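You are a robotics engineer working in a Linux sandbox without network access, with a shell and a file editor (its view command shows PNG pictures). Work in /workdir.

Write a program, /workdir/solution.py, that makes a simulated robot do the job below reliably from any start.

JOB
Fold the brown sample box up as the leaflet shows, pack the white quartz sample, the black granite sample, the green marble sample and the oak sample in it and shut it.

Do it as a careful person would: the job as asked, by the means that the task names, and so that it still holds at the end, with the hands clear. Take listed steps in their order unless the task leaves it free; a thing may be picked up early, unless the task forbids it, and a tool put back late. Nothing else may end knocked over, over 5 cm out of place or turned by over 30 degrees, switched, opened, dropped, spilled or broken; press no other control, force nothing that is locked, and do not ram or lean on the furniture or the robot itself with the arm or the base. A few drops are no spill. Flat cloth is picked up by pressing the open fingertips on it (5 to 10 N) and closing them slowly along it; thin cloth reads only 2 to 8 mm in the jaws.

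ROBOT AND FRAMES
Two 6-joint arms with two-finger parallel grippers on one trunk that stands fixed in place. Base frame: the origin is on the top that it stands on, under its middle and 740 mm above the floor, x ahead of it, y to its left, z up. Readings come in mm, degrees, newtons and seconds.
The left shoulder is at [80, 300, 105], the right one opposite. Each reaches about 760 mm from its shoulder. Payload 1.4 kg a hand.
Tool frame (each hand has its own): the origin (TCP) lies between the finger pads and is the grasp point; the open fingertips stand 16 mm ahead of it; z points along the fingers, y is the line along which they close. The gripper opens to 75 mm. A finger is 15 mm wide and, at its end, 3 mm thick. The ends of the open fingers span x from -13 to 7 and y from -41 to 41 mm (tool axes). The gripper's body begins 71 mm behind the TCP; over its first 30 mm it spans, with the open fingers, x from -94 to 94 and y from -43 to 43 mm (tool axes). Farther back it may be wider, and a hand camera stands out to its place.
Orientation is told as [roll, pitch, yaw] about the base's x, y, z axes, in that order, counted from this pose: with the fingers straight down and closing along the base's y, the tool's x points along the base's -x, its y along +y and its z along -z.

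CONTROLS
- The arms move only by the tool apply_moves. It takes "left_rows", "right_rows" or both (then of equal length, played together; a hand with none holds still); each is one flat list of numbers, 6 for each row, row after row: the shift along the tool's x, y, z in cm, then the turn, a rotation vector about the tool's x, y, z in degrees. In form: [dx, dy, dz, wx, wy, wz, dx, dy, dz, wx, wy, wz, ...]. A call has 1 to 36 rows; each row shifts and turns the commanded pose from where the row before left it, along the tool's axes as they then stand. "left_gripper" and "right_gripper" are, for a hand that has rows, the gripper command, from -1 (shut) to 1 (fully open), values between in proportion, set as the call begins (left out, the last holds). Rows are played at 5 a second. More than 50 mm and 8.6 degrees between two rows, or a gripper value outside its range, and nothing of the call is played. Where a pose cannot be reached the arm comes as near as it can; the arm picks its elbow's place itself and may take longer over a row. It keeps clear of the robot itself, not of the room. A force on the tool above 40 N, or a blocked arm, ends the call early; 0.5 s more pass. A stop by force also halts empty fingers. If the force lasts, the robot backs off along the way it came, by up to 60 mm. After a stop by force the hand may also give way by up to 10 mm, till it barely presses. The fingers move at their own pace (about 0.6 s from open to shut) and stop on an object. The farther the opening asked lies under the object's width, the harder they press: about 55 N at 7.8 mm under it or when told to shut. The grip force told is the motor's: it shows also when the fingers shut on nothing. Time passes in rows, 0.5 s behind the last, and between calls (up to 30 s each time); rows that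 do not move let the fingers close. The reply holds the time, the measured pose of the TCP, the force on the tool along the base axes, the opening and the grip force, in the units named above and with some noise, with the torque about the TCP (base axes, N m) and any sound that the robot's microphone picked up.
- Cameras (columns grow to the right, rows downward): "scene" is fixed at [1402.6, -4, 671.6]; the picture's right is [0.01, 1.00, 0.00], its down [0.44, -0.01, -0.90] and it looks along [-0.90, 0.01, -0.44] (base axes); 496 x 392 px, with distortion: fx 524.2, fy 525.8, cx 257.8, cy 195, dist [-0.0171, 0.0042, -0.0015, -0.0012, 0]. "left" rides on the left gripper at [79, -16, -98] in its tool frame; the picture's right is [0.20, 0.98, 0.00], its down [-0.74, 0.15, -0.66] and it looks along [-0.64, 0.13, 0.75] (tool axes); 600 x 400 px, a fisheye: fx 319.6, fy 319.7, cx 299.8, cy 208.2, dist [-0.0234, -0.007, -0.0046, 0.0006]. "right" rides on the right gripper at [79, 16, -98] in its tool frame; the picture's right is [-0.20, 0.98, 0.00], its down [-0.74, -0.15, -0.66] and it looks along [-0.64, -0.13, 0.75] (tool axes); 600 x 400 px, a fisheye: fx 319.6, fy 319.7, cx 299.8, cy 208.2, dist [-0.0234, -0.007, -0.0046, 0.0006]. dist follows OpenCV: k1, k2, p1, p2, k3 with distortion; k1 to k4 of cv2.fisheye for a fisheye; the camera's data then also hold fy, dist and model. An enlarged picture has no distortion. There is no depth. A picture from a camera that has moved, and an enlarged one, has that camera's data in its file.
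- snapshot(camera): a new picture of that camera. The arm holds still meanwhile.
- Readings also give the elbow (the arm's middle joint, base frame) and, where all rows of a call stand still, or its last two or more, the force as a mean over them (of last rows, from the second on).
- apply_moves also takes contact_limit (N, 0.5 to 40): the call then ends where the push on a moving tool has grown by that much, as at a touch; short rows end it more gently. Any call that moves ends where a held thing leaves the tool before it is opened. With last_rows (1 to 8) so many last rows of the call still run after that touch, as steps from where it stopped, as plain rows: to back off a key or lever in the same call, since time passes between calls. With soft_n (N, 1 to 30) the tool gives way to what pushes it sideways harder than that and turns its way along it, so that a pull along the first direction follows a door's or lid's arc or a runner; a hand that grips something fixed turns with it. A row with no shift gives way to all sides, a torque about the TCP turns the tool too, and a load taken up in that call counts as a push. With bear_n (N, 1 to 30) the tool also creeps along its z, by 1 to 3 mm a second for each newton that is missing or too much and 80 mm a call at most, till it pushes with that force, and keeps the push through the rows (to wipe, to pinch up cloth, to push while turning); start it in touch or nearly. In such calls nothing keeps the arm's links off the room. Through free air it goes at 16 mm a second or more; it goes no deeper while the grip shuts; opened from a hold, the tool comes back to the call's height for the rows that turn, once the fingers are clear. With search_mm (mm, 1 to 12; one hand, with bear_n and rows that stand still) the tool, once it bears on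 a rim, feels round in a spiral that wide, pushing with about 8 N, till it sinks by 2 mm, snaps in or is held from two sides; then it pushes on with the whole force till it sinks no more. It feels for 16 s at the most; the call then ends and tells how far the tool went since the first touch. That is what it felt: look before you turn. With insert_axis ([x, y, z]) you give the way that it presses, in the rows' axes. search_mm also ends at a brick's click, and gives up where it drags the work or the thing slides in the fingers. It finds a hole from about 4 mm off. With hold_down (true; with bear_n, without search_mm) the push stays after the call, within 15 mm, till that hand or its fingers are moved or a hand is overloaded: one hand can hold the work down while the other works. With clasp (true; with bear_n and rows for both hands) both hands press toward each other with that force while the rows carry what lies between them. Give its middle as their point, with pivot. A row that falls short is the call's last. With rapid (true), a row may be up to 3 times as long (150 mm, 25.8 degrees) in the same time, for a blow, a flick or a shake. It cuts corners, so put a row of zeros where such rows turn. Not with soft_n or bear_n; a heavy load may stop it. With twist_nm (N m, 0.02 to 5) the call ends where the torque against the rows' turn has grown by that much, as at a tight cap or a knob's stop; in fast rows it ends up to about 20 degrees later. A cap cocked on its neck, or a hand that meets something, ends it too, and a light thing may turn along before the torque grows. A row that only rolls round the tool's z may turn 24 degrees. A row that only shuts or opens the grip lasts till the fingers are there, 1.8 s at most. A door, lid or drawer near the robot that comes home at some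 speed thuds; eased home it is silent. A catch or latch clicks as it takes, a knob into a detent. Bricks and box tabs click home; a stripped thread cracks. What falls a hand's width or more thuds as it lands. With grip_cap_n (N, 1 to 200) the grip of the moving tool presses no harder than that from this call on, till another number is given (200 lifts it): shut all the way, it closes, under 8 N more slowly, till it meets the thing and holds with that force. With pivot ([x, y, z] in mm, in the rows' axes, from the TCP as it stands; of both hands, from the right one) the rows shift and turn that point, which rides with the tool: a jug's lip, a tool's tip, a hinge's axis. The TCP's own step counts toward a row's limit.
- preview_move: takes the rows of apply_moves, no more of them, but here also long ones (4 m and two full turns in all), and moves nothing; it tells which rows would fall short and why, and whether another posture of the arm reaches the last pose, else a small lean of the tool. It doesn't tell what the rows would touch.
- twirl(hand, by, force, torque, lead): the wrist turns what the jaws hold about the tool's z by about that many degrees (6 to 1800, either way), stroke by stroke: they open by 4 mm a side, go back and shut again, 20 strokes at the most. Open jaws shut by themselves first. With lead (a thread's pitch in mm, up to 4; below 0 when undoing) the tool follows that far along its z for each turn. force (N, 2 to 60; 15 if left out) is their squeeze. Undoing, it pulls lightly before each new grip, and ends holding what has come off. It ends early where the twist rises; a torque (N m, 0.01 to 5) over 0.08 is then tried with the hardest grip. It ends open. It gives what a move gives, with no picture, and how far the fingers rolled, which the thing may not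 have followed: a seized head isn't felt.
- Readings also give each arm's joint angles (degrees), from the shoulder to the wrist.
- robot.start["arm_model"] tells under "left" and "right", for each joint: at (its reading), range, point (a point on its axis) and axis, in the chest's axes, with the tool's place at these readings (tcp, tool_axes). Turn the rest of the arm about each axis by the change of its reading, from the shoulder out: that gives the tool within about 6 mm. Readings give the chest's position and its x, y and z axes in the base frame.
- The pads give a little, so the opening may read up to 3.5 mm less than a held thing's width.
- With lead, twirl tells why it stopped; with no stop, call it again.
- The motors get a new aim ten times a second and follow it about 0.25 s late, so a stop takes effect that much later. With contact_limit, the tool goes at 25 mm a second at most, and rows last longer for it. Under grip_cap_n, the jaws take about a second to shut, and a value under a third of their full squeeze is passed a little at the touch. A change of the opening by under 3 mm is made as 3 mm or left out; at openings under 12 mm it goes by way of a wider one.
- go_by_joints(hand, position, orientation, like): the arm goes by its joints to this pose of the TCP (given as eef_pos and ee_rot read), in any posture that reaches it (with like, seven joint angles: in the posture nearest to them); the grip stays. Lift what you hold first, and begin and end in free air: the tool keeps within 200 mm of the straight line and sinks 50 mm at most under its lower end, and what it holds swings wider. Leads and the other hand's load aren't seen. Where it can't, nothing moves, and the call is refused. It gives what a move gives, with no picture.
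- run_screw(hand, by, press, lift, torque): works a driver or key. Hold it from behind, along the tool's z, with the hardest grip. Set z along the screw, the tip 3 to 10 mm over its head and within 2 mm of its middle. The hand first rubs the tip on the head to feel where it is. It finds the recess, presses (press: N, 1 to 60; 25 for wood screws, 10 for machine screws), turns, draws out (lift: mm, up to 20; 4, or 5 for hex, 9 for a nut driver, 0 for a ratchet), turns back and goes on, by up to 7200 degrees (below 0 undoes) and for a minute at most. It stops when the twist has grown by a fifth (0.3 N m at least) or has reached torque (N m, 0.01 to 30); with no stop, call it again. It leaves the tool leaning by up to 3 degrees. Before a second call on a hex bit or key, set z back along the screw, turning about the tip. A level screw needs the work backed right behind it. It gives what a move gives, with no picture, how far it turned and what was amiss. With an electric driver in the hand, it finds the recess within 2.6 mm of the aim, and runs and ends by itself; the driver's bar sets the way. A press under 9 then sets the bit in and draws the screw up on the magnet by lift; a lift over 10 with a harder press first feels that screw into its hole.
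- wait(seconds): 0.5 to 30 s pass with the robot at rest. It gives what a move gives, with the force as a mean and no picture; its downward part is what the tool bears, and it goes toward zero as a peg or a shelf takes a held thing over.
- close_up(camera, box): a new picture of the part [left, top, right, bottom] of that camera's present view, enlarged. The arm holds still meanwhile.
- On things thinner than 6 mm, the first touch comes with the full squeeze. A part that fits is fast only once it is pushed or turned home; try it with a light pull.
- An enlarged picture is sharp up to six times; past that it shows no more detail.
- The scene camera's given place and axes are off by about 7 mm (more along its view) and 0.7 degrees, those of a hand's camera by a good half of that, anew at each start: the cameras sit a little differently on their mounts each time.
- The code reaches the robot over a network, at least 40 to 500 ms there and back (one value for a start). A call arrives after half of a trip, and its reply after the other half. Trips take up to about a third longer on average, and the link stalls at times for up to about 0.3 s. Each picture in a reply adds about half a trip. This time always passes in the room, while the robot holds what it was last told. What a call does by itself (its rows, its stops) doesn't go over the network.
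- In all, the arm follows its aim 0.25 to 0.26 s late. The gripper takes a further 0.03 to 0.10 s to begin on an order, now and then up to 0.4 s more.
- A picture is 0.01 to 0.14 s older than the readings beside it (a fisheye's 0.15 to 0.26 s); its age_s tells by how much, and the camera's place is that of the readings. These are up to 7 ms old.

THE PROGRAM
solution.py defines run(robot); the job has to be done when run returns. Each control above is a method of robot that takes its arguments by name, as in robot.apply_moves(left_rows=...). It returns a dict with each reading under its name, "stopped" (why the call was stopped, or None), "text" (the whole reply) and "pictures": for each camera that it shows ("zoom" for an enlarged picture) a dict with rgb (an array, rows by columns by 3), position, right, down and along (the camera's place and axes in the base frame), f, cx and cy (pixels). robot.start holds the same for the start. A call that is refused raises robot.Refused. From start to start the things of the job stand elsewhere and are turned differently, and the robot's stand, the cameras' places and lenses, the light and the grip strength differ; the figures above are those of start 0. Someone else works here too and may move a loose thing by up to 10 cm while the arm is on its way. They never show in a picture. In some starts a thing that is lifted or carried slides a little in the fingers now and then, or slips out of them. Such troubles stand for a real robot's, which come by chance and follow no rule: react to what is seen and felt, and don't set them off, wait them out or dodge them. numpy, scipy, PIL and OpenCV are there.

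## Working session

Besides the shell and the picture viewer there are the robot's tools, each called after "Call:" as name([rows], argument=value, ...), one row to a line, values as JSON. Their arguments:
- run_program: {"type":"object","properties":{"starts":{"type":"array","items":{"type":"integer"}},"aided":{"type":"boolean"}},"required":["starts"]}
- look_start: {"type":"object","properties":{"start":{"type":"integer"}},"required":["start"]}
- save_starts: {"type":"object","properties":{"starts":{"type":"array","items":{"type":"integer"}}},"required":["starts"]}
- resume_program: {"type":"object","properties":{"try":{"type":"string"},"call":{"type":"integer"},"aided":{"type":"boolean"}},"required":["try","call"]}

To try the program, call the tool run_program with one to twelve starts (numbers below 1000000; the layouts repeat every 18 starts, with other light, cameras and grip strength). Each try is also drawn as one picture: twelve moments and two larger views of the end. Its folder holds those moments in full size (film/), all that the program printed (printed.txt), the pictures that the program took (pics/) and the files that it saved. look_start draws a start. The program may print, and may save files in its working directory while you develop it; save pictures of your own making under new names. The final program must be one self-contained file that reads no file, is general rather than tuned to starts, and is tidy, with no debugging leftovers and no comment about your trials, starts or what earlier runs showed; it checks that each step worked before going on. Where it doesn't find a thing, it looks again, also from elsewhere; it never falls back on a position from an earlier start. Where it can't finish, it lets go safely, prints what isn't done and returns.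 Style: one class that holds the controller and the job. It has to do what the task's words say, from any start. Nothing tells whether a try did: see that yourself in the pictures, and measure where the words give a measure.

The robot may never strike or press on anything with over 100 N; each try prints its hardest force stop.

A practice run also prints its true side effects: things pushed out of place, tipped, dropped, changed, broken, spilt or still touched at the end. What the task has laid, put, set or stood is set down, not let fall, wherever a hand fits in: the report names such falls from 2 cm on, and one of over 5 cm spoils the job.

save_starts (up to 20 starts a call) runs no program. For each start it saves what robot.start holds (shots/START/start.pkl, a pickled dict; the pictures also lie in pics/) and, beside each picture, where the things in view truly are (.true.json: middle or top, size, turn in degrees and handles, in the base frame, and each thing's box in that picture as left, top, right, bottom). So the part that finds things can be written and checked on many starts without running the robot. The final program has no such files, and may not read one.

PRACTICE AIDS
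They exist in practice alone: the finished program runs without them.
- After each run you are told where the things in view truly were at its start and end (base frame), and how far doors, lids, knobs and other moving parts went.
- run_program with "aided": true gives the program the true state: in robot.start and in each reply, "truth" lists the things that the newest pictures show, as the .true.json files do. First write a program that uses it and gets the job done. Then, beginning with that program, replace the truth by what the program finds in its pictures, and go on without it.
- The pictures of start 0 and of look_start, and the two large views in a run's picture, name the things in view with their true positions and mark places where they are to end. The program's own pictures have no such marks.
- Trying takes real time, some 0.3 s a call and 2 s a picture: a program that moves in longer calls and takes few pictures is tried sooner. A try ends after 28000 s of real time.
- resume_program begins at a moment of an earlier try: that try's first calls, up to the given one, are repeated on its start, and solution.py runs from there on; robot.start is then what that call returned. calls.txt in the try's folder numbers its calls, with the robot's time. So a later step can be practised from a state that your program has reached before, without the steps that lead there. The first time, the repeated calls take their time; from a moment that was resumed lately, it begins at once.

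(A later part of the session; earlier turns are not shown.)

```bash
cd /workdir; cat src/e_see.py
```

```text
    # -------------------------------------------------------------------------------- seeing

    def state(self):
        return np.r_[(*self.offset.values(), self.place, [self.angles[name] for name in CREASES], np.zeros(6))]

    def camera(self, shot, state=None):
        """The true place and axes of the camera that took a picture."""
        state = self.state() if state is None else state
        errors, jolt = state[ERRORS[shot.camera]], state[JOLT]
        if shot.camera == 'scene':
            return shot.eye + errors[:3], turn_by(errors[3:]) @ shot.axes
        tip, axes = forward(shot.camera, shot.joints + errors)
        axes = turn_by(jolt[3:]) @ axes
        return tip + jolt[:3] + axes @ (shot.eye + self.mount[shot.camera]), axes @ shot.axes

    def spots(self, shot, points, state=None):
        eye, axes = self.camera(shot, state)
        return pixels(shot.picture, (points - eye) @ axes)

    def shot_of(self, camera, picture):
        tip, axes = self.read(camera) if camera in HANDS else (ZERO, np.eye(3))
        edges = edge_maps(picture['rgb'])
        shot = Shot(camera, picture, inverse(camera, tip, axes) if camera in HANDS else None, (picture['position'] - tip) @ axes,
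                    axes.T @ np.stack([picture[key] for key in ('right', 'down', 'along')], 1),
                    edges, softened(edges, 2, 41).astype(np.float16), np.zeros(edges.shape[2:], np.uint8))
        shot.clear[4:-4, 4:-4] = 1
        if camera in HANDS:
            cv2.circle(shot.clear, (round(picture['cx']), round(picture['cy'])), 400, 0, 160)
            shot.clear[335:] = 0
            for side in (1, -1):
                corners = (FINGER + self.jaws(camera) / 2 * EY) * [1, side, 1]
                cv2.fillConvexPoly(shot.clear, cv2.convexHull(pixels(picture, (corners - shot.eye) @ shot.axes).astype(np.int32)), 0)
        eye, axes = self.camera(shot)
        for hand in set(HANDS) - {camera}:
            rays = (balls(hand, self.joints(hand), self.jaws(hand)) - eye) @ axes
            for ray, radius in zip(rays, RADII):
                if ray[2] > .3 * length(ray):
                    cv2.circle(shot.clear, pixels(picture, ray).astype(int).tolist(), int(picture['f'] * (radius + 5) / length(ray)), 0, -1)
        return shot

    def snap(self, camera, points=None):
        """A new picture. That of the scene camera is enlarged on these points, or on the box."""
        if camera in HANDS:
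            return self.shot_of(camera, self.call('snapshot', camera=camera)['pictures'][camera])
        spots = self.spots(self.lenses[camera], self.in_room(Aim(card_points(self.angles)[1], np.eye(3))).tip if points is None else points)
        size = self.lenses[camera].clear.shape[::-1]
        box = np.r_[(spots.min(0) - 12).clip(0, np.subtract(size, 40)), (spots.max(0) + 12).clip(40, size)]
        return self.shot_of(camera, self.call('close_up', camera=camera, box=box.tolist())['pictures']['zoom'])

    def sighting(self, shot, state):
        """The card's lines as a picture should show them, and how much each point counts."""
        axes, origin = frame_of(state[PLACE])
        lines, seen = box_lines(dict(zip(CREASES, state[ANGLES])), (self.camera(shot, state)[0] - origin) @ axes)
        spots, ahead = self.spots(shot, np.stack([lines.points, lines.points + lines.ways]) @ axes.T + origin, state)
        return Lines(spots, ahead - spots, lines.dark), seen * shot.clear[cells_of(shot.clear, spots)] * length(ahead - spots).clip(max=1)

    def slopes(self, shot, state):
        """How the pixels of the card's lines move with each tracked number: [point, 2, number]."""
        def spots(state):
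            axes, origin = frame_of(state[PLACE])
            return self.spots(shot, box_lines(dict(zip(CREASES, state[ANGLES])), None)[0].points @ axes.T + origin, state)

        return np.stack([spots(state + .01 * unit) for unit in np.eye(len(state))], -1) / .01 - spots(state)[..., None] / .01

    def snapped(self, shot, state, slopes, reaches):
        """Draws the card's lines onto the edges nearby. Gives the state, how well it matches and what the picture tells."""
        start, prior = self.state(), np.linalg.inv(self.doubts)
        for reach in reaches:
            lines, weights = self.sighting(shot, state)
            used, offs = weights > 0, np.arange(-reach, reach + .1, .5)
            normals = (lines.ways[:, ::-1] * [-1, 1] / (length(lines.ways)[:, None] + 1e-9))[used]
            probes = lines.points[used, None] + normals[:, None] * offs[:, None]
            layers = (lines.dark * len(DIRECTIONS) + direction_across(lines.ways))[used, None] + 0 * offs
            found = ndimage.map_coordinates(shot.edges.reshape(-1, *shot.clear.shape), [layers, probes[..., 1], probes[..., 0]], float, 1)
            found *= shot.clear[cells_of(shot.clear, probes)] / 255
            best = (found * np.exp(-(offs / reach) ** 2 / 2.9)).argmax(1)
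            strength = found[np.arange(len(best)), best] * (abs(offs[best]) < reach) * weights[used]
            rows, step = dot(np.swapaxes(slopes[used], 1, 2), normals[:, None]), 0 * state
            for _ in range(4):
                trust = strength / (1 + ((offs[best] - rows @ step) / max(1, reach / 4)) ** 2) ** 1.5 / 4
                told = rows.T * trust @ rows
                step = np.linalg.solve(told + prior, rows.T @ (trust * offs[best]) + prior @ (start - state))
            state = state + step
        matched = strength @ np.exp(-(offs[best] - rows @ step) ** 2 / 2)
        return Fit(matched - (state - start) @ prior @ (state - start) / 2, matched / (weights.sum() + 10), weights.sum(), state, told + prior)

    def aligned(self, shot):
        """The best fit of the box to a picture, sought among all states that the present doubts allow."""
        state = self.state()
        slopes, (lines, weights) = self.slopes(shot, state), self.sighting(shot, state)
        used = weights > 0
        guesses = np.random.default_rng(0).multivariate_normal(0 * state, 1.2 * self.doubts, 4000, method='cholesky')
        cells = cells_of(shot.clear, lines.points[used] + np.moveaxis(slopes[used] @ guesses.T, -1, 0))
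        scores = shot.soft[(1 * lines.dark[used], direction_across(lines.ways[used]), *cells)] * shot.clear[cells] @ weights[used]
        starts = [state, *(state + guesses[np.argsort(-scores)[:6]])]
        state = max((self.snapped(shot, start, slopes, (9, 6, 4)) for start in starts), key=lambda fit: fit.score).state
        return self.snapped(shot, state, self.slopes(shot, state), (4, 3, 3))

    def take_in(self, fit):
        self.offset = {camera: fit.state[part] for camera, part in ERRORS.items()}
        self.place, self.angles = fit.state[PLACE], dict(zip(CREASES, fit.state[ANGLES]))
        self.doubts[:-6, :-6] = np.linalg.inv(fit.certainty)[:-6, :-6]

    def outline_scores(self, shot, lines, middle, count, cell, yaws):
        """How well level lines match a picture [yaw, x, y], with their frame at each cell of a square around `middle`."""
        rim = int(length(lines.points[:, :2]).max() / cell) + 1
        grid = square_grid(middle, count + rim, cell)
        edges = np.array([[cv2.dilate(part, np.ones((3, 3))) for part in kind] for kind in shot.edges])
        scores, heights = np.zeros((len(yaws), 2 * count + 1, 2 * count + 1), np.float32), np.round(lines.points[:, 2] / 8)
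        for height in np.unique(heights):
            level = Lines(*(field[heights == height] for field in lines))
            spots, along_x, along_y = self.spots(shot, grid + level.points[:, 2].mean() * UP + np.array([ZERO, EX, EY])[:, None, None])
            ways = np.array([c * (along_x - spots) + s * (along_y - spots) for c, s in zip(*cos_sin(DIRECTIONS))])
            cells = cells_of(shot.clear, spots)
            maps = softened(edges[(slice(None), direction_across(ways), *cells)], 1, int(105 / cell)) * shot.clear[cells] * length(ways).clip(max=1).astype(np.float32)
            for score, yaw in zip(scores, yaws):
                corners = np.round(level.points @ turn_by(yaw * UP).T / cell).astype(int) + rim
                directions = np.round((azimuth_of(level.ways) + yaw) / 15).astype(int) % len(DIRECTIONS)
                for (x, y, _), direction, dark in zip(corners, directions, level.dark):
                    score += maps[int(dark), direction, x:x + 2 * count + 1, y:y + 2 * count + 1]
        return scores

    def blocks_in(self, shot, middle, reach):
        """The blocks of a sample's size that a picture shows near a point, the clearest first."""
        yaws, count, tones = np.arange(0, 90, 3.), int(reach / 2), tints(shot.picture)
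        grid, scores = square_grid(middle, count, 2), self.outline_scores(shot, sample_lines(), middle, count, 2, yaws)
        cells = cells_of(shot.clear, self.spots(shot, CELLS[self.tray]))
        tray, colours = tones[(slice(None), *cells)][:, shot.clear[cells] > 0], sample_colours(*tones)
        if tray.shape[1] > 30:
            colours &= length(np.moveaxis(tones, 0, -1) - np.median(tray, 1)) > .25
        cells = cells_of(shot.clear, self.spots(shot, square_grid(middle, count + 9, 2) + (TRAY_FLOOR + SAMPLE_HEIGHT) * UP))
        *shares, shown = ndimage.uniform_filter(1. * np.array([*colours * shot.clear, shot.clear])[(slice(None), *cells)], (1, 19, 19))[:, 9:-9, 9:-9]
        shares = shares / shown.clip(.5)
        merits = scores.max(0) * shares.sum(0).clip(0, .7) ** .5
        return [Block(merits[cell], np.array([*grid[cell][:2], yaws[scores[(slice(None), *cell)].argmax()]]), shares[(slice(None), *cell)])
                for cell in peaks_of(merits, grid, 6, lambda a, b: length(a - b) / SAMPLE) if merits[cell] > 3.5]

    def map_table(self, shots):
        """Maps what stands on the table and where it ends. What no picture shows is kept off as a low thing."""
        views = []
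        for hand in HANDS:
            own = [(shot, cells_of(shot.clear, self.spots(shot, CELLS))) for shot in shots if shot.camera == hand]
            bright, yellow, red = np.stack([tints(shot.picture)[(slice(None), *cells)] for shot, cells in own], 1)
            far = np.array([np.where(shot.clear[cells], length(CELLS - self.camera(shot)[0]), 999) for shot, cells in own])
            views.append([far, bright + yellow - np.percentile((bright + yellow)[far < 750], 90), yellow, red])
        far, warmth, yellow, red = np.concatenate(views, 1)
        shown, patch = far < 750, np.ones((3, 3))
        other = np.array([ndimage.binary_dilation(ndimage.binary_opening(part, patch)) for part in shown & ~woody(warmth, yellow, red)])
        table = ndimage.binary_opening((shown & ~other).any(0), patch)
        table |= (length(CELLS[..., None, :2] - MOUNTS[:, :2]) < MOUNTS[:, 2] + 25).any(-1)
        blue = np.take_along_axis(shown & (yellow < .12) & (warmth < -.45), far.argmin(0)[None], 0)[0]
        self.tray = ndimage.binary_fill_holes(ndimage.binary_closing(ndimage.binary_opening(blue, patch[:2, :2]), patch, 3))
        dark = shown.any(0) & ~(shown & ((warmth > -.42) | (red > .45))).any(0)
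        void = ndimage.binary_dilation(ndimage.binary_opening(dark & ~self.tray, patch, 3), patch, 2) & ~table
        tall = ndimage.binary_opening(shown.any(0) & ~table & ~void & ~self.tray, patch)
        self.to_void, self.to_tall = distances_to(void), distances_to(tall)
        self.to_thing = distances_to(ndimage.binary_opening(~table & ~void, patch) | self.tray)

    # -------------------------------------------------------------------------------- looking

    def doubt(self, part, by):
        index = np.arange(len(self.doubts))[part]
        self.doubts[index, index] += np.square(by)

    def worth(self, shot, creases):
        """How much a picture tells of the box's place, and of the angles of these creases."""
        state, bent_state = self.state(), self.state()
        bent_state[ANGLES] += 4 * np.isin(CREASES, creases)
        lines, weights = self.sighting(shot, state)
        (x, y), (along_x, along_y) = (self.sighting(shot, bent_state)[0].points - lines.points).T, lines.ways.T
        return np.sqrt(weights.sum()) + 2 * np.sqrt(weights @ abs(x * along_y - y * along_x).clip(max=3))

    def view(self, target, creases=None, hands=HANDS, shunned=()):
        """Takes a picture of a point (of the box, if creases are given), from elsewhere than the shunned ones."""
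        options, (axes, origin) = [], frame_of(self.place)
        for hand in hands:
            aims = viewpoints(hand, target, (215, 265) if creases is not None else (250, 300, 350))
            joints = joints_for(hand, aims)
            middles = balls(hand, joints, 75.)
            rooms = np.min([3 * spare(joints), self.gap_to_things(middles), gap_to_box((middles - origin) @ axes, RADII, self.angles),
                            gap_between_arms(middles, bulk(OTHER[hand], REST[OTHER[hand]])[1]), np.full(len(joints), 30)], 0)
            for index in np.flatnonzero(rooms > ENOUGH):
                shot = self.lenses[hand]._replace(joints=joints[index] - self.offset[hand])
                eye = self.camera(shot)[0]
                merit = (eye - target)[2] / 8 if creases is None else self.worth(shot, creases)
                merit += min([length(eye - self.camera(old)[0]) for old in shunned] + [160]) / 8 + rooms[index] / 3
                options.append((merit - length(joints[index] - self.joints(hand)) / 50, hand, picked(aims, index)))
        if not options:
            raise RuntimeError('no camera gets a view')
        _, hand, aim = max(options, key=lambda option: option[0])
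        self.go_to({hand: aim})
        return self.snap(hand)

    def view_box(self, creases=(), **options):
        wanted = np.isin(list(PANELS), creases)[OWNERS]
        points = box_lines(self.angles, None)[0].points
        target = .7 * points[wanted].mean(0) + .3 * points.mean(0) if wanted.any() else points.mean(0) / 2
        return self.view(self.in_room(Aim(target, np.eye(3))).tip, creases, **options)

    def follow(self, shots):
        """Corrects what is tracked by the pictures that match it, and gives their fits."""
        fits = []
        for shot in shots:
            self.doubt(ERRORS[shot.camera], .1 * (shot.camera in HANDS))
            fits.append(self.aligned(shot))
            if fits[-1].match > MATCH:
                self.take_in(fits[-1])
        return fits

    def locate_box(self, shots, middle, reach):
        """The likeliest places of the box around a point."""
        yaws, count = np.arange(-180, 180, 3.), int(reach / 5)
        lines, seen = box_lines(self.angles, 999 * UP)
        lines, scores = Lines(*(field[seen & (abs(lines.ways[:, 2]) < .15)] for field in lines)), 0
        for shot in shots:
            bright, yellow, red = tints(shot.picture)
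            wood = cv2.morphologyEx(np.uint8(woody(bright + yellow - 5.7, yellow, red)), cv2.MORPH_CLOSE, np.ones((9, 9)))
            found = self.outline_scores(shot._replace(clear=shot.clear * cv2.erode(wood, np.ones((9, 9)))), lines, middle, count, 5, yaws)
            scores = scores + ndimage.maximum_filter(found, (3, 9, 9), mode='wrap').clip(0) ** 2 + found / 10
        places = square_grid(middle, count, 5) + yaws[:, None, None, None] * UP
        return [places[index] for index in peaks_of(scores, places, 4, lambda a, b: apart(a, b) / 60)]

    def settle_on(self, guesses, shots):
        """Takes the guess at the box's place that fits the pictures best, and tells whether it fits them well."""
        offset, angles, doubts, outcomes = self.offset, self.angles, self.doubts, []
        for guess in guesses:
            self.offset, self.place, self.angles, self.doubts = offset, guess, angles, doubts.copy()
            self.doubt(PLACE, FIRST_DOUBTS[PLACE])
            fits = [fit for fit in self.follow(shots) if fit.match > MATCH]
            outcomes.append((sum(fit.score for fit in fits), len(fits), self.offset, self.place, self.angles, self.doubts))
        _, count, self.offset, self.place, self.angles, self.doubts = max(outcomes, key=lambda outcome: outcome[0])
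        if count <= len(shots) / 2:
            self.offset, self.angles, self.doubts = offset, angles, doubts
        return count > len(shots) / 2

    def survey(self):
        """Pictures of the table all round, from the hands held high and from the scene camera."""
        shots = []
        for swings in ((0, 0), (-45, 15), (-85, 25), (25, -85), (15, -45)):
            self.go_to({hand: drawn_in(hand, swing) for hand, swing in zip(HANDS, swings)})
            shots += [self.snap(hand) for hand, swing in zip(HANDS, swings) if swing <= 0]
        self.go_to({})
        return shots + [self.snap('scene', np.array([(0, 300, 0), (0, -480, 0), (300, -480, 0), (560, -100, 0), (560, 200, 0)]))]

    def find_box(self, shots):
        """Finds the box from these pictures and from nearer ones, which it adds to them."""
        for turn in range(3):
            guesses, views = self.locate_box(shots[-12:], (250, 0), 400), []
            self.place = guesses[turn]
            for hand in ('left', 'left', 'right', 'right'):
                with suppress(RuntimeError):
                    views.append(self.view_box(hands=[hand], shunned=views))
            shots += views
            for hand in HANDS:
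                error = mount_error([shot for shot in shots if shot.camera == hand], self.robot.start[f'{hand}_opening'])
                self.mount[hand] = self.mount[hand] if error is None else error
            if self.settle_on(guesses, views + [self.snap('scene')]):
                return
        raise RuntimeError('the box is not to be seen')

    def measure(self, creases, shots):
        """Finds the angles of these creases, each by trying them all. Tells whether the pictures leave no doubt."""
        jolts, sure = [fit.state[JOLT] for fit in self.follow(shots)], True
        for name in creases:
            angles, scores = np.arange(-9, 140, 3.), []
            for self.angles[name] in angles:
                scores.append(0.)
                for shot, jolt in zip(shots, jolts):
                    lines, weights = self.sighting(shot, np.r_[self.state()[:-6], jolt])
                    scores[-1] += shot.soft[(1 * lines.dark, direction_across(lines.ways), *cells_of(shot.clear, lines.points))] @ weights
            self.angles[name] = angles[np.argmax(scores)]
            sure &= max(scores) > np.max(scores, where=abs(angles - self.angles[name]) > 15, initial=-99) + 2
            self.doubt(ANGLES.start + CREASES.index(name), 3)
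        return sure

    def track(self, shots):
        """Follows the box in these pictures. Where they do not show it as they should, it is sought around its place."""
        known = self.offset, self.place, self.angles, self.doubts.copy()
        if any(fit.shown > 40 and fit.match < GOOD_MATCH[shot.camera] for shot, fit in zip(shots, self.follow(shots))):
            guesses = [known[1], self.place]
            self.offset, self.place, self.angles, self.doubts = known
            wide = self.snap('scene', self.place * [1, 1, 0] + 380 * toward(np.arange(0, 360, 45)))
            self.settle_on(guesses + self.locate_box(shots + [wide], self.place, 130), shots + [wide])

    def inspect(self, creases):
        """Measures where the box is and how these creases stand."""
        self.doubt(PLACE, (3, 3, 2))
        self.doubt([ANGLES.start + CREASES.index(name) for name in creases], 6)
        self.angles, shots = dict(self.angles), []
        for turn in range(3):
            shots.append(self.view_box(creases, shunned=shots[1:]))
            if not turn:
                shots.insert(0, self.snap('scene'))
                self.track(shots)
            if self.measure(creases, shots):
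                break

    def find_samples(self, names, middle):
        """Finds these samples near a point, looking from more and more sides till each has shown its own colour."""
        taken = [place for name, place in self.sample_places().items() if name not in names]
        blocks, shots, middle = [], [], middle * [1, 1, 0]
        for turn in range(7):
            target = middle + 20 * UP + (turn > 3) * 110 * toward(120 * turn)
            with suppress(RuntimeError):
                shots.append(self.view(target, shunned=shots))
                blocks += [block for block in self.blocks_in(shots[-1], target, 170)
                           if all(length((block.place - place)[:2]) > 25 for place in taken)]
            found = merged(blocks)
            if turn and len(found) >= len(names):
                merits = np.array([block.merit * block.shares.clip(0, .5) for block in found]).T[[list(SLOTS).index(name) for name in names]]
                rows, columns = optimize.linear_sum_assignment(np.log(merits + .1), True)
                if merits[rows, columns].min() > 3:
                    self.samples.update({name: found[column].place for name, column in zip(names, columns)})
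                    return shots
        raise RuntimeError('a sample is not to be seen')

    def sample_places(self):
        return {**self.samples, **{name: self.in_room(Aim(np.array([*SLOTS[name], 0]), np.eye(3))).tip for name in self.packed}}

    def tray_middle(self):
        labels = ndimage.label(self.tray & (length(CELLS - [200, 0, 0]) < 560))[0]
        if not labels.any():
            raise RuntimeError('the tray is not to be seen')
        return CELLS[labels == 1 + np.bincount(labels.ravel())[1:].argmax()].mean(0)
```

```bash
cd /workdir; cat src/f_plan.py
```

```text
    # -------------------------------------------------------------------------------- finding room

    def in_room(self, aim):
        return carried(aim, *frame_of(self.place))

    def in_box(self, aim):
        axes, origin = frame_of(self.place)
        return carried(aim, axes.T, -origin @ axes)

    def gap_to_things(self, middles):
        """An arm's least gap to the robot and to what stands on the table, but for the box."""
        tips = middles[..., FIRST_FINGER:FIRST_FINGER + 2, :]
        gaps = [gap_to_robot(middles), gap_to_table(middles), np.where(tips[..., 2] < 16, looked_up(self.to_void, tips), 999).min(-1)]
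        for field, height in ((self.to_thing, LOW_THINGS), (self.to_tall, TALL_THINGS)):
            aside, above = looked_up(field, middles[..., 2:, :]), middles[..., 2:, 2] - height
            gaps.append((np.hypot(aside.clip(0), above.clip(0)) + np.maximum(aside, above).clip(max=0) - RADII[2:]).min(-1))
        return np.min(gaps, 0)

    def gap_round_box(self, places, angles, creases=()):
        """The box's least gap, at each of these places, to things and to the table's edge; and that to the robot's
        mounts of the card that stands up or hangs on these creases."""
        flat, points = card_points(angles)
        axes, origin = frame_of(places)
        placed = origin[:, None] + points @ np.swapaxes(axes, 1, 2)
        borne = length(flat[:, :2] - [0, 10]) < 120
        high = placed[:, (points[:, 2] > 5) | [hangs_on(name, creases) for name in POINT_OWNERS], None, :2]
        return np.min([np.where(points[:, 2] < LOW_THINGS + 20, looked_up(self.to_thing, placed), looked_up(self.to_tall, placed)).min(1),
                       looked_up(self.to_void, placed[:, borne]).min(1),
                       (length(high - MOUNTS[:, :2]) - MOUNTS[:, 2]).min((1, 2), initial=999)], 0)

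    def ways_to(self, hand, goal):
        """Joint paths [way, step, joint] from a hand's aim to a goal, what each costs, and the arm's balls."""
        first, last, rest = (joints_for(hand, aim) for aim in (self.aim[hand], goal, REST[hand]))
        middle, swing = (first + last) / 2, np.arange(6) == 0
        paths, costs = [], []
        for via, rise in product((middle, np.where(swing, first, last), np.where(swing, last, first), rest), (0, 7, 15, 26, 40)):
            lift = np.array([0, -rise, 0, 0, 0, 0])
            corners = np.array([first, first + lift, via + lift, last + lift, last])
            covered = np.r_[0, np.cumsum(length(np.diff(corners, axis=0)) + 1e-3)]
            paths.append(np.stack([np.interp(np.linspace(0, covered[-1], 121), covered, joint) for joint in corners.T], 1))
            costs.append(covered[-1] / 50)
        paths = np.array(paths)
        middles = balls(hand, paths[:, ::4], max(self.jaws(hand), goal.jaws))
        axes, origin = frame_of(self.place)
        before_foot = dot(middles[:, :, FIRST_HAND - 1] - FOOT[hand], toward(paths[:, ::4, 0]))
        gaps = np.min([self.gap_to_things(middles), gap_to_box((middles - origin) @ axes, RADII, self.angles), before_foot - 20], 0)
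        tips = middles[:, :, FIRST_FINGER]
        wanted = np.min([gaps[:, end] + length(tips - tips[:, end]) / 5 for end in ([0], [-1])], 0).clip(max=22)
        return paths, np.array(costs) + (wanted - gaps).max(1).clip(0), middles

    def travel(self, goals):
        """Takes hands through free air to their aims, by the shortest of some ways that keep clear of everything.
        Tells whether there was one."""
        options, goals = {}, {hand: goal for hand, goal in goals.items() if length(goal.tip - self.aim[hand].tip) > .1}
        if not goals:
            return True
        for hand in HANDS:
            if hand in goals:
                options[hand] = self.ways_to(hand, goals[hand])
            else:
                options[hand] = None, np.zeros(1), bulk(hand, self.aim[hand])[2][None, None]
        (_, left_costs, left), (_, right_costs, right) = options.values()
        gaps = np.array([gap_between_arms(way, right) for way in left])
        wanted = np.minimum(gaps[0, 0, [0, -1]].min() - 1, 15)
        costs = left_costs[:, None] + right_costs + 4 * (wanted - gaps.min(-1)).clip(0)
        if not costs.min() < 45:
            return False
        chosen = dict(zip(HANDS, np.unravel_index(costs.argmin(), costs.shape)))
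        poses = {hand: forward(hand, options[hand][0][chosen[hand]]) for hand in goals}
        rows = np.max([np.maximum(length(np.diff(tips, axis=0)) / 42, length(turn_of(np.swapaxes(axes[1:], 1, 2) @ axes[:-1])) / 7)
                       for tips, axes in poses.values()], 0).cumsum()
        picks = np.searchsorted(rows, np.linspace(0, rows[-1], 2 + int(rows[-1]))[1:-1]).tolist() + [119]
        self.move({hand: [Aim(tips[k + 1], axes[k + 1], goals[hand].jaws) for k in picks[:-1]] + [goals[hand]]
                   for hand, (tips, axes) in poses.items()}, mm=50, still=2)
        return True

    def go_to(self, goals):
        """Takes hands to their aims. One that has none, and does not hold the box, goes to its rest."""
        rests = {hand: REST[hand]._replace(jaws=self.aim[hand].jaws) for hand in HANDS if not self.holding or hand == self.worker}
        if not self.travel({**rests, **goals}):
            for hand in 2 * list(rests):
                self.travel({hand: rests[hand]})
            if not self.travel(goals):
                raise RuntimeError('there is no free way for the hands')

    def rehearse(self, step, angles):
        """The aims [style, aim] that a step's manoeuvre would go through, and the ways to hold the box for it."""
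        present, self.angles, aims = self.angles, angles, {}
        for hand, styles in step.styles.items():
            ways = []
            for style in styles:
                self.rehearsal = []
                step.script(*style)
                ways.append(stacked(self.rehearsal))
            aims[hand] = stacked(ways)
        self.angles, self.rehearsal = present, None
        return Plan(step, angles, aims, step.holds and step.holds(angles))

    def room_of(self, hand, ways, place):
        """The room that a hand has along each of these ways in the box's frame, and its balls as asked for."""
        ways = carried(ways, *frame_of(place))
        room = 3 * spare(joints_for(hand, ways)).min(-1)
        near = np.flatnonzero(room > -15)
        reach, standing, asked = bulk(hand, picked(ways, near))
        room[near] = np.min([3 * reach, self.gap_to_things(standing), gap_to_robot(asked) + 5], 0).min(-1, initial=AMPLE)
        return room, dict(zip(near, np.stack([standing, asked], 1)))

    def choose(self, plan, place):
        """The hand, the style and the hold that leave the most room for a step with the box at this place."""
        best = Choice(-15., None, None, None, None)
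        for hand, aims in plan.aims.items():
            rooms, bulks = self.room_of(hand, aims, place)
            if plan.holds and rooms.max() > best.room:
                push = max(aims.push[0] * [1, 1, 0], key=length)
                holds = bearing(plan.holds, push)
                hold_rooms, hold_bulks = self.room_of(OTHER[hand], holds, place)
            for style in np.argsort(-rooms)[:3]:
                room, hold = rooms[style], None
                if plan.holds and room > best.room:
                    good = np.flatnonzero(hold_rooms > max(best.room, min(room, hold_rooms.max()) - 20))
                    if not len(good):
                        continue
                    held = np.array([hold_bulks[index][:, -1:] for index in good])
                    close = np.argsort(length(bulks[style][1, :, FIRST_HAND] - held[:, 1, 0, FIRST_HAND].mean(0)))[:12:2]
                    gaps = np.minimum(gap_between_arms(bulks[style][:, close], held).min((1, 2)), hold_rooms[good])
                    hold = good[gaps.argmax()]
                    room = min(room, gaps.max(), gap_between_arms(bulks[style], hold_bulks[hold][:, -1:]).min())
                if room > best.room:
                    best = Choice(room, hand, plan.step.styles[hand][style], picked(aims, style), plan.holds and picked(plan.holds, hold))
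        return best

    def room_for(self, plan, place):
        return min(self.choose(plan, place).room, self.gap_round_box(place[None], plan.angles, plan.step.result)[0])

    def reach_at(self, places, plan, moments=6):
        """A quick upper bound of the room that a step has at each of these places."""
        axes, origin = frame_of(places[:, None])
        best = np.full(len(places), -99.)
        for hand, aims in plan.aims.items():
            for style in range(len(aims.tip)):
                rooms = np.full(len(places), AMPLE)
                for moment in np.linspace(0, aims.tip.shape[1] - 1, moments).astype(int):
                    left = rooms > best.clip(0)
                    aim = carried(picked(aims, (style, moment)), axes[left, 0], origin[left, 0])
                    rooms[left] = np.minimum(rooms[left], 3 * spare(joints_for(hand, aim)))
                best = np.maximum(best, np.where(rooms > 0, rooms, -99))
        return best

    def handles(self):
        """The walls by which the box can be taken."""
        return [FRONT] if self.locked else [90 - 90 * sign for sign, name in NAME.items() if self.angles[f'{name} side'] > 55]

    def moving_plan(self, goal):
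        if self.handles():
            script, styles = self.carry, list(product(self.handles(), (1, -1), (0, 20, 35, 50) if self.locked else (0, 12, 25)))
        else:
            script, styles = self.drag, list(product((0, 170), range(0, 360, 45), (90, -90)))
        return self.rehearse(Step('move the box', partial(script, goal), dict.fromkeys(HANDS, styles), None, {}), self.angles)

    def slides_freely(self, goal):
        gaps = self.gap_round_box(self.place + shift_to(goal, self.place) * np.linspace(0, 1, 25)[:, None], self.angles)
        return gaps.min() > min(gaps[0] - 6, 0)

    def places_in_reach(self):
        """Where the box can be slid to, and how many steps of the grid each place is away. Flat card cannot be turned."""
        places = PLACES if self.handles() else PLACES[:, :, :1] * [1, 1, 0] + self.place[2] * UP
        listed = places.reshape(-1, 3)
        free = self.gap_round_box(listed, self.angles).reshape(places.shape[:3]) > 7
        free[free] = self.reach_at(places[free], self.moving_plan(self.place), 1) > 15
        steps = np.where(free, apart(places, self.place) / 20, 999)
        seeds = [index for index in np.argsort(steps, None)[:60] if self.slides_freely(listed[index])]
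        steps.flat[np.setdiff1d(np.arange(steps.size), seeds)] = 999
        stride = length(np.indices((3, 3, 3)).T - 1.)
        for _ in range(70):
            steps = np.where(free, ndimage.grey_erosion(np.pad(steps, [(0, 0), (0, 0), (1, 1)], 'wrap'), structure=-stride)[..., 1:-1], 999)
        return places[steps < 999], steps[steps < 999]

    def find_place(self, plans):
        """A place for the box that serves the first of these steps and as many of those after it as can be, and its merit."""
        (places, steps), bounds, shortlists = self.places_in_reach(), AMPLE, []
        for plan in plans:
            bounds = np.minimum(bounds, self.gap_round_box(places, plan.angles, plan.step.result))
            places, steps, bounds = places[bounds > 0], steps[bounds > 0], bounds[bounds > 0]
            bounds = np.minimum(bounds, self.reach_at(places, plan))
            places, steps, bounds = places[bounds > 0], steps[bounds > 0], bounds[bounds > 0]
            if not len(places):
                break
            shortlists.append((places, bounds, 2 * len(shortlists) - steps / (8 if self.handles() else 1.5)))
        best, found = -99, None
        for count, (places, bounds, merits) in reversed(list(enumerate(shortlists, 1))):
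            order, hopes = list(plans[:count]), bounds.clip(max=ENOUGH + 4) + merits
            for _ in range(150 if count > 1 else 400):
                hopes[bounds.clip(max=ENOUGH) + merits < best + .5] = -99
                index = hopes.argmax()
                if hopes[index] <= -99:
                    break
                room, least = min(bounds[index], ENOUGH), max(best - merits[index], LEAST)
                for turn, plan in enumerate(order):
                    room = min(room, self.choose(plan, places[index]).room)
                    if room <= least:
                        order.insert(0, order.pop(turn))
                        break
                else:
                    best, found = room + merits[index], places[index]
                hopes -= (ENOUGH - room) / 2 * np.exp(-(apart(places, places[index]) / 50) ** 2)
                hopes[index] = -99
        return found, best

    def move_toward(self, goal):
        """A plan that slides the box to a goal, or as far along the way there as one grip allows."""
        (places, steps), way = self.places_in_reach(), [goal if self.handles() else np.r_[goal[:2], self.place[2]]]
        while len(places):
            gaps = apart(places, way[-1])
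            before = np.where((gaps > 1) & (gaps < 36), steps + .99 * gaps / 20, 999)
            if before.min() >= steps[gaps < 1].min(initial=998) + .01:
                break
            way.append(places[before.argmin()])
        for least in (ENOUGH, LEAST):
            for stop in way:
                if apart(stop, self.place) > min(30, apart(way[0], self.place) - 1) and self.slides_freely(stop):
                    plan = self.moving_plan(stop)
                    if self.choose(plan, self.place).room >= least:
                        return plan
        raise RuntimeError('no hand can move the box')
```

```bash
cd /workdir; cat src/g_fold.py
```

```text
    # -------------------------------------------------------------------------------- working on the box

    def work(self, *aims, mm=30., still=0):
        """Takes the working hand through aims in the box's frame, while the other one holds the box."""
        if self.rehearsal is not None:
            self.rehearsal += aims
            return
        ways = {self.worker: [self.in_room(aim._replace(tip=aim.tip + self.level * UP)) for aim in aims]}
        if self.holding:
            ways[OTHER[self.worker]] = [bearing(self.holding, aim.push) for aim in ways[self.worker]]
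        self.move(ways, mm, still)

    def pause(self, seconds):
        if self.rehearsal is None:
            self.call('wait', seconds=seconds)

    def height_reached(self):
        return 0. if self.rehearsal is not None else self.pose(self.worker)[0][2] - self.level

    def land(self, aim):
        """Sets the working hand down on the table. Its heights then count from where it has felt the table."""
        self.work(raised(aim, 20), raised(aim, 8), raised(aim, 2), raised(aim, -5))
        self.level = self.height_reached()

    def has_sample(self):
        return abs(self.jaws(self.worker) - SAMPLE) < 5

    def hold_lid(self, angle, force):
        if self.rehearsal is None:
            aim = self.in_room(behind_lid(0, 90, angle, push=-force * UP))
            self.holding = aim._replace(axes=self.holding.axes)

    # -------------------------------------------------------------------------------- the manoeuvres
    # They are written in the box's frame. A style is one way to hold the hand for them.

    def riding(self, aim, goal):
        """The aims of a hand that rides along with the box to a goal."""
        way = self.place + shift_to(goal, self.place) * np.linspace(0, 1, 11)[:, None]
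        aims = self.in_box(carried(aim, *frame_of(way)))._replace(jaws=np.full(len(way), aim.jaws))
        return [picked(aims, index) for index in range(len(way))]

    def arrive(self, goal, doubts):
        if self.rehearsal is None:
            self.place = np.array(goal)
            self.doubt(PLACE, doubts)

    def drag(self, goal, y, heading, side):
        """Slides the flat blank with the fingertips pressed on it. They slip a little, so they go farther than it is to."""
        touch, shift = Aim(np.array([0, y, CARD]), tool(heading, 20, heading + side)), (goal - self.place) * [1, 1, 0] @ frame_of(self.place)[0]
        way = shift / (length(shift) + .1)
        end = touch._replace(tip=touch.tip + 1.1 * shift + 6 * way)
        self.work(raised(touch, 75))
        self.work(raised(touch, 20), raised(touch, 6), touch, touch._replace(push=-9 * UP))
        self.work(touch._replace(push=3.5 * way - 9 * UP), end._replace(push=3.5 * way - 9 * UP), mm=8, still=1)
        self.work(end._replace(push=-6 * UP), end, raised(end, 10), raised(end, 75))
        self.arrive(goal, 2 * [5 + length(shift) / 8] + [3])

    def carry(self, goal, wall, way, lean):
        """Slides the box over the table by one of its walls."""
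        opened, aims = on_wall(wall, way, lean, 32), self.riding(on_wall(wall, way, lean), goal)
        self.work(raised(opened, 50))
        self.work(opened, mm=15)
        self.work(aims[0], still=3)
        self.work(*aims[1:], mm=15)
        opened = self.riding(opened, goal)[-1]
        self.work(opened, still=2)
        self.work(raised(opened, 50))
        self.arrive(goal, (6, 6, 3))

    def fold_side(self, sign, flip):
        """Bends a side up by a pad's friction on its edge till a fingertip gets under it, then far beyond square."""
        at = across(sign * HALF * EX, sign * EX, flip)
        if self.angles[f'{NAME[sign]} side'] < 40:
            self.work(at(WALL + 7, 65, 40, 4.5))
            self.land(at(WALL + 7, 0, 40, 4.5))
            self.work(at(WALL + 7, 0, 40, 4.5, (0, -3)), at(WALL - 2, 0, 40, 4.5, (-7, -4)), at(WALL - 4, 0, 40, 4.5, (-15, -6)))
            for angle, lift in ((17, 4.4), (30, 5.3)):
                self.work(swept(at, WALL - 4, angle, 4.5 - angle / 3, 15, lift), mm=4)
            self.work(at(WALL - 4, 13, 40, 0, (-3, 0)), at(WALL + 7, 13, 40, 4.5), at(WALL + 7, -3, 40, 10), mm=7)
            self.work(at(WALL + 7, 0, 40, 10, (0, -2)), at(WALL - 2, 0, 40, 10, (-6, -2)))
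            self.work(at(WALL - 4, 0, 40, 10, (-11, -2)))
            for angle, force in ((25, 11), (45, 8), (60, 5)):
                self.work(swept(at, WALL - 4, angle, 10 - angle / 6, force, 5.3), mm=4)
        else:
            self.work(at(45, 80, 16))
            self.work(at(45, 30, 16))
        self.work(at(13, 37, 16, 0, (-5, 0)), at(-10, 36, 16, 4, (-4, -1)), at(-29, 30, 16, 8, (-4.5, -2)), mm=6)
        self.pause(8)
        self.work(at(-26, 40, 16, 8), at(20, 60, 16, 4), at(30, 80, 16))

    def nudge_side(self, sign, flip):
        at = across(sign * HALF * EX, sign * EX, flip)
        self.work(at(35, 80, 0))
        self.work(at(35, 36, 0), at(6, 36, 0), at(6, 36, 0, 0, (-1, 0)), at(30, 45, 0), at(30, 80, 0), mm=10)

    def fold_ear(self, sign, end):
        """Sweeps an ear round with one finger, pinches it toward its side wall, and sets that wall upright again.
        The finger leans so as to push low down: a push on the ear's top would tip the wall in and jam the ear."""
        crease, out, on = np.array([sign * HALF, end * EAR_CREASE, 0.]), sign * EX, end * EY

        def at(x, y, high=30., jaws=46., lean=0., push=ZERO):
            return by_finger(crease + out * x + on * (y + 6) + high * UP, tool(90 * end, lean, 90 - 90 * sign), jaws, sign * end, push)

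        def round_at(angle):
            (c, s), inward, upward = cos_sin(angle), np.clip(angle / 45 - 1, 0, 1), np.clip(angle / 90 - .5, 0, 1)
            return at(7 + 5 * inward - (46 - 6 * inward) * s, (45 - 9 * inward) * c + 1.5, 20 + 10 * upward, 46, 18 - 18 * upward,
                      -1.5 * (out * c + on * s) * np.clip(angle / 30, 0, 1))

        first = min(self.angles[f'{NAME[sign]} {END[end]} ear'] - 32, 40)
        self.work(raised(round_at(first), 58))
        self.work(*map(round_at, np.linspace(first, 135, 12)), mm=9)
        self.work(at(-22, -38, jaws=24), mm=10, still=2)
        self.work(at(-5, -40, jaws=8)._replace(jaws=5 if end > 0 else 12), mm=10, still=5)
        self.work(at(-26, -25), at(-26, -25, 62), at(-24, -48, 62), at(-24, -48, 36), at(-44, -48, 36), at(-44, -48, 80), mm=12)

    def crease_top(self, flip):
        """Bends the inner wall up by its edge and back over the front wall, which creases the wall's top."""
        at, edge = across(-HALF * EY, -EY, flip), -HALF - FRONT_END
        self.work(at(edge + 7, 65, 40, 4.5))
        self.land(at(edge + 7, 0, 40, 4.5))
        self.work(at(edge + 7, 0, 40, 4.5, (0, -3)), at(edge - 2, 0, 40, 4.5, (-7, -4)), at(edge - 3, 0, 40, 4.5, (-11, -5)))
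        for far, high, lean, push in ((95, 14, 2, (-10, 0)), (87, 33, 0, (-7, 0)), (72, 49, 0, (-6.5, -1.5)), (55, 52, -3, (-6, -2.5))):
            self.work(at(far, high, 40, lean, push), mm=4)
        for bend, push in ((95, (-4.5, -3)), (110, (-3.5, -3.5)), (125, (-2.5, -4))):
            self.work(at(*on_strip(12, bend, 35), 8, 0, push), mm=6)
        self.pause(6)
        self.work(at(45, 62, 8), at(85, 70, 8), at(90, 90, 8), mm=12)

    def raise_front(self, flip):
        """Takes the front wall up by the inner wall, which stands on it."""
        at = across(-HALF * EY, -EY, flip)
        first, bend = self.angles['front wall'], self.angles['wall top'] + self.angles['inner wall']

        def held(wall, strip, jaws=0., force=0.):
            (c, s), (far, high) = cos_sin(wall), 26 * np.array(cos_sin(strip))
            return at(WALL * c + far, WALL * s + high + CARD / 2, jaws, 0, (-force * s, force * c), 0)

        self.work(raised(held(first, first + bend, 44), 50))
        self.work(held(first, first + bend, 44), mm=15)
        self.work(held(first, 90), still=3)
        for angle in np.linspace(first, 90, 7)[1:]:
            self.work(held(angle, 90, 0, 4), mm=8)
        self.pause(5)
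        self.work(held(70, 90, 0, 2), held(45, 90), mm=10)
        self.work(held(45, 95, 44), still=2)
        self.work(raised(held(45, 95, 44), 45))

    def lock_front(self, flip):
        """Rolls the inner wall over the ears with one finger, pinches it to the front wall and draws its tabs home."""
        at = across(-HALF * EY + 12 * tool(90 * flip - 90)[:, 0], -EY, flip)
        first, bend = self.angles['front wall'], self.angles['wall top'] + self.angles['inner wall']

        def inner(far, high, jaws=52, push=(0, 0)):
            return at(far, high, jaws, 0, push, -1)

        def astride(high, jaws, down=0):
            return at(-3.3 - max(jaws - 12, 0) / 2, high, jaws, 0, (0, -down), 0)

        if first < 80 or bend < 150:
            far, high = on_strip(first, bend, 33)
            self.work(inner(far + 25, 110))
            self.work(inner(far + 25, high), mm=15)
            self.work(inner(far, high), mm=8)
            for wall, more, push in ((38, 58, (-1, 0)), (55, 62, (-1, 0)), (70, 66, (-1, -.5)), (85, 72, (-1, -1.5)),
                                     (88, 88, (0, -4)), (88, 104, (0, -5)), (88, 118, (.5, -5))):
                if wall > min(first + 5, 86):
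                    self.work(inner(*on_strip(wall, max(more, bend + 5), 37), push=push), mm=6)
            self.work(inner(-36, 30, 46, (0, -7)), mm=5)
            self.work(inner(-30, 26, 38, (0, -7)), mm=5)
        else:
            self.work(astride(85, 38))
        for _ in range(4):
            self.work(astride(22, 24, 4), mm=15, still=1)
            self.work(astride(22, 12, 4), still=2)
            self.work(astride(10, 24, 2), still=2)
            if self.height_reached() < 18:
                break
        else:
            raise RuntimeError('the inner wall does not come down')
        self.work(astride(8, 18), still=2)
        self.work(astride(8, 12), still=2)
        self.heard = ''
        for self.squeeze in (16, 8, 12, 8, 12):
            self.work(astride(20, 16), still=1)
            self.work(astride(20, 0), still=6)
            self.work(astride(10, 0, 14), mm=4)
            self.work(astride(6, 16), still=2)
            if 'click' in self.heard:
                break
        self.squeeze, top = FULL_GRIP, Aim(np.array([0, 5.5 - HALF, WALL + 2]), tool(90 * flip - 90))
        self.work(astride(8, 26), still=1)
        self.work(astride(80, 26), mm=15)
        self.work(raised(top, 30), still=2)
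        self.work(raised(top, 8), top, top._replace(push=-17 * UP), mm=8)
        self.work(raised(top, 5), raised(top, 45))
        if self.rehearsal is None:
            if 'click' not in self.heard:
                raise RuntimeError('the tabs have not clicked home')
            self.locked = True

    def raise_back(self, way, lean):
        """Tips the box back by its front wall. That creases the back wall, which then holds the lid up."""
        grip = partial(on_wall, FRONT, way, lean)
        self.work(raised(grip(36), 50))
        self.work(grip(36), mm=15)
        self.work(grip(), still=3)
        self.work(*[raised(grip(tilt=tilt), -3) for tilt in range(10, 91, 10)], mm=12)
        self.pause(8)
        self.work(*[raised(grip(tilt=tilt), -1) for tilt in range(75, -1, -15)], mm=15)
        self.work(grip(36), still=2)
        self.work(raised(grip(36), 50))

    def roll_wing(self, sign, slant):
        """Takes a wing of the raised lid between the fingers and rolls it up."""
        back, lid = self.angles['back wall'], self.angles['lid']
        high, (c_slant, s_slant) = max(back, 44 - lid), cos_sin(slant)

        def at(back, angle, jaws=0., twist=0.):
            (origin, along, inward), (c, s) = on_lid(back, lid), cos_sin(angle)
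            out = sign * EX * c + inward * s
            return Aim(origin + along * (226 - LID_CREASE) + sign * WING_CREASE * EX + 23 * out,
                       fingers(-along * c_slant - out * s_slant, -out), jaws, ZERO, -sign * twist * along)

        first = np.clip(self.angles[f'{NAME[sign]} lid wing'], 0, 60)
        self.work(drawn_back(at(back, first, 40), 55))
        self.work(at(back, first, 40), mm=15)
        self.work(at(back, first), still=3)
        self.work(at(high, first), *[at(high, angle, twist=.15) for angle in np.linspace(first, 130, 7)[1:]])
        self.pause(3)
        self.work(at(high, 110), at(high, 90), at(back, 76))
        self.work(at(back, 76, 24), still=2)
        self.work(drawn_back(at(back, 76, 24), 55))

    def roll_flap(self, way, slant):
        """Rolls the lid's flap up. It is left short of square: its spring is what keeps the lid shut."""
        back, lid, (c_slant, s_slant) = self.angles['back wall'], self.angles['lid'], cos_sin(slant)

        def at(back, angle, jaws=0., twist=0.):
            (origin, along, inward), (c, s) = on_lid(back, lid), cos_sin(angle)
            out = along * c + inward * s
            return Aim(origin + along * (FLAP_CREASE - LID_CREASE) + 14 * out - 5 * way * EX,
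                       fingers(-out * c_slant - way * EX * s_slant, -way * EX), jaws, ZERO, twist * EX)

        first = np.clip(self.angles['lid flap'], 0, 45)
        self.work(drawn_back(at(back, first, 40), 55))
        self.work(at(back, first, 40), mm=15)
        self.work(at(back, first), still=3)
        self.work(*[at(back + t * (4 - lid - back), first + t * (112 - first), twist=.15) for t in np.linspace(0, 1, 9)[1:]], mm=15)
        self.pause(8)
        self.work(at(9 - lid, 85), at(20 - lid, 65))
        self.work(at(20 - lid, 60, 44), still=2)
        self.work(drawn_back(at(24 - lid, 58, 44), 55))

    def press_wing(self, sign, heading, lean):
        """Presses a wing flat onto the lid, so that it springs back to a little more than square."""
        axes = tool(heading, lean, 90 - 90 * sign)

        def at(far, high, inward=0., down=0.):
            return Aim(np.array([sign * (WING_CREASE + far), 205, high]), axes, 0., np.array([-sign * inward, 0, -down]))

        self.work(at(40, 75))
        self.work(at(40, 22))
        self.work(at(10, 25, 1), at(-5, 27, 4), at(-20, 23, 4, 1), mm=7, still=2)
        self.work(at(-26, 15, 3, 3), at(-27, 7, 1, 6), mm=5)
        self.pause(2)
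        self.work(at(-15, 30), at(10, 75), mm=12)

    def set_down(self, held):
        """Sets the sample down, and lets go of it once it has felt that the sample stands."""
        held = held._replace(jaws=0.)
        self.work(raised(held, 62))
        self.work(raised(held, 22), raised(held, 8), raised(held, 3), raised(held, -1.5), mm=15)
        if self.rehearsal is None:
            if not self.has_sample() or self.height_reached() > held.tip[2] + 16:
                raise RuntimeError('the sample does not stand in its place')
            self.carrying = None
        self.work(held._replace(jaws=54), still=2)
        self.work(raised(held, 70)._replace(jaws=54))

    def put_in(self, slot, heading, lean):
        self.set_down(Aim(np.array([*slot, CARD + GRIP_HEIGHT]), tool(heading, lean, heading + 180)))

    def fold_lid(self, heading):
        """Creases the lid. That takes a push which would slide the box, unless the other hand holds it."""
        way = lid_way(heading, self.angles, 48)
        self.work(way[0])
        self.work(*way[1:8], mm=20)
        self.work(*way[8:], mm=12)
        self.pause(2)
        self.work(behind_lid(heading, 90, 20), behind_lid(heading, 65, 20, 118), behind_lid(heading, 45, 15, 130, 25),
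                  behind_lid(heading, 45, 15, 170, 45), mm=20)

    def shut_lid(self, heading, toward_front, x):
        """Bends the flap in while the other hand, which holds the lid ajar, lowers it."""
        axes = tool(heading, 50, toward_front)

        def at(lid, angle, far, force=0., off=0.):
            (origin, along, inward), (c, s) = on_lid(90, lid), cos_sin(angle)
            out, into = along * c + inward * s, inward * c - along * s
            return Aim(origin + along * (FLAP_CREASE - LID_CREASE) + far * out - (4 + off) * into + x * EX, axes, 0., force * into)

        self.work(at(70, 60, 28, off=25))
        self.work(at(70, 60, 28), at(70, 80, 28, 2), at(70, 106, 28, 3.5), mm=8)
        self.hold_lid(78, 2)
        self.work(at(78, 104, 22, 4), mm=6)
        self.hold_lid(80, 2)
        self.work(at(78, 104, 16, off=30), mm=10)
        self.hold_lid(86, 3)
        self.work(raised(drawn_back(at(78, 104, 16, off=30), 30), 20))

    def press_lid(self, flip):
        """Presses with one finger on the lid and one on the front wall, which leaves the lid flush."""
        at = across(-HALF * EY, -EY, flip)
        self.work(at(-2, 100, 24))
        self.work(at(-2, 62, 24), at(-2, WALL + 3, 24), at(-2, WALL + 1, 24, 0, (0, -5)), mm=8)
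        self.work(at(-2, 60, 24), at(-2, 100, 24))
```

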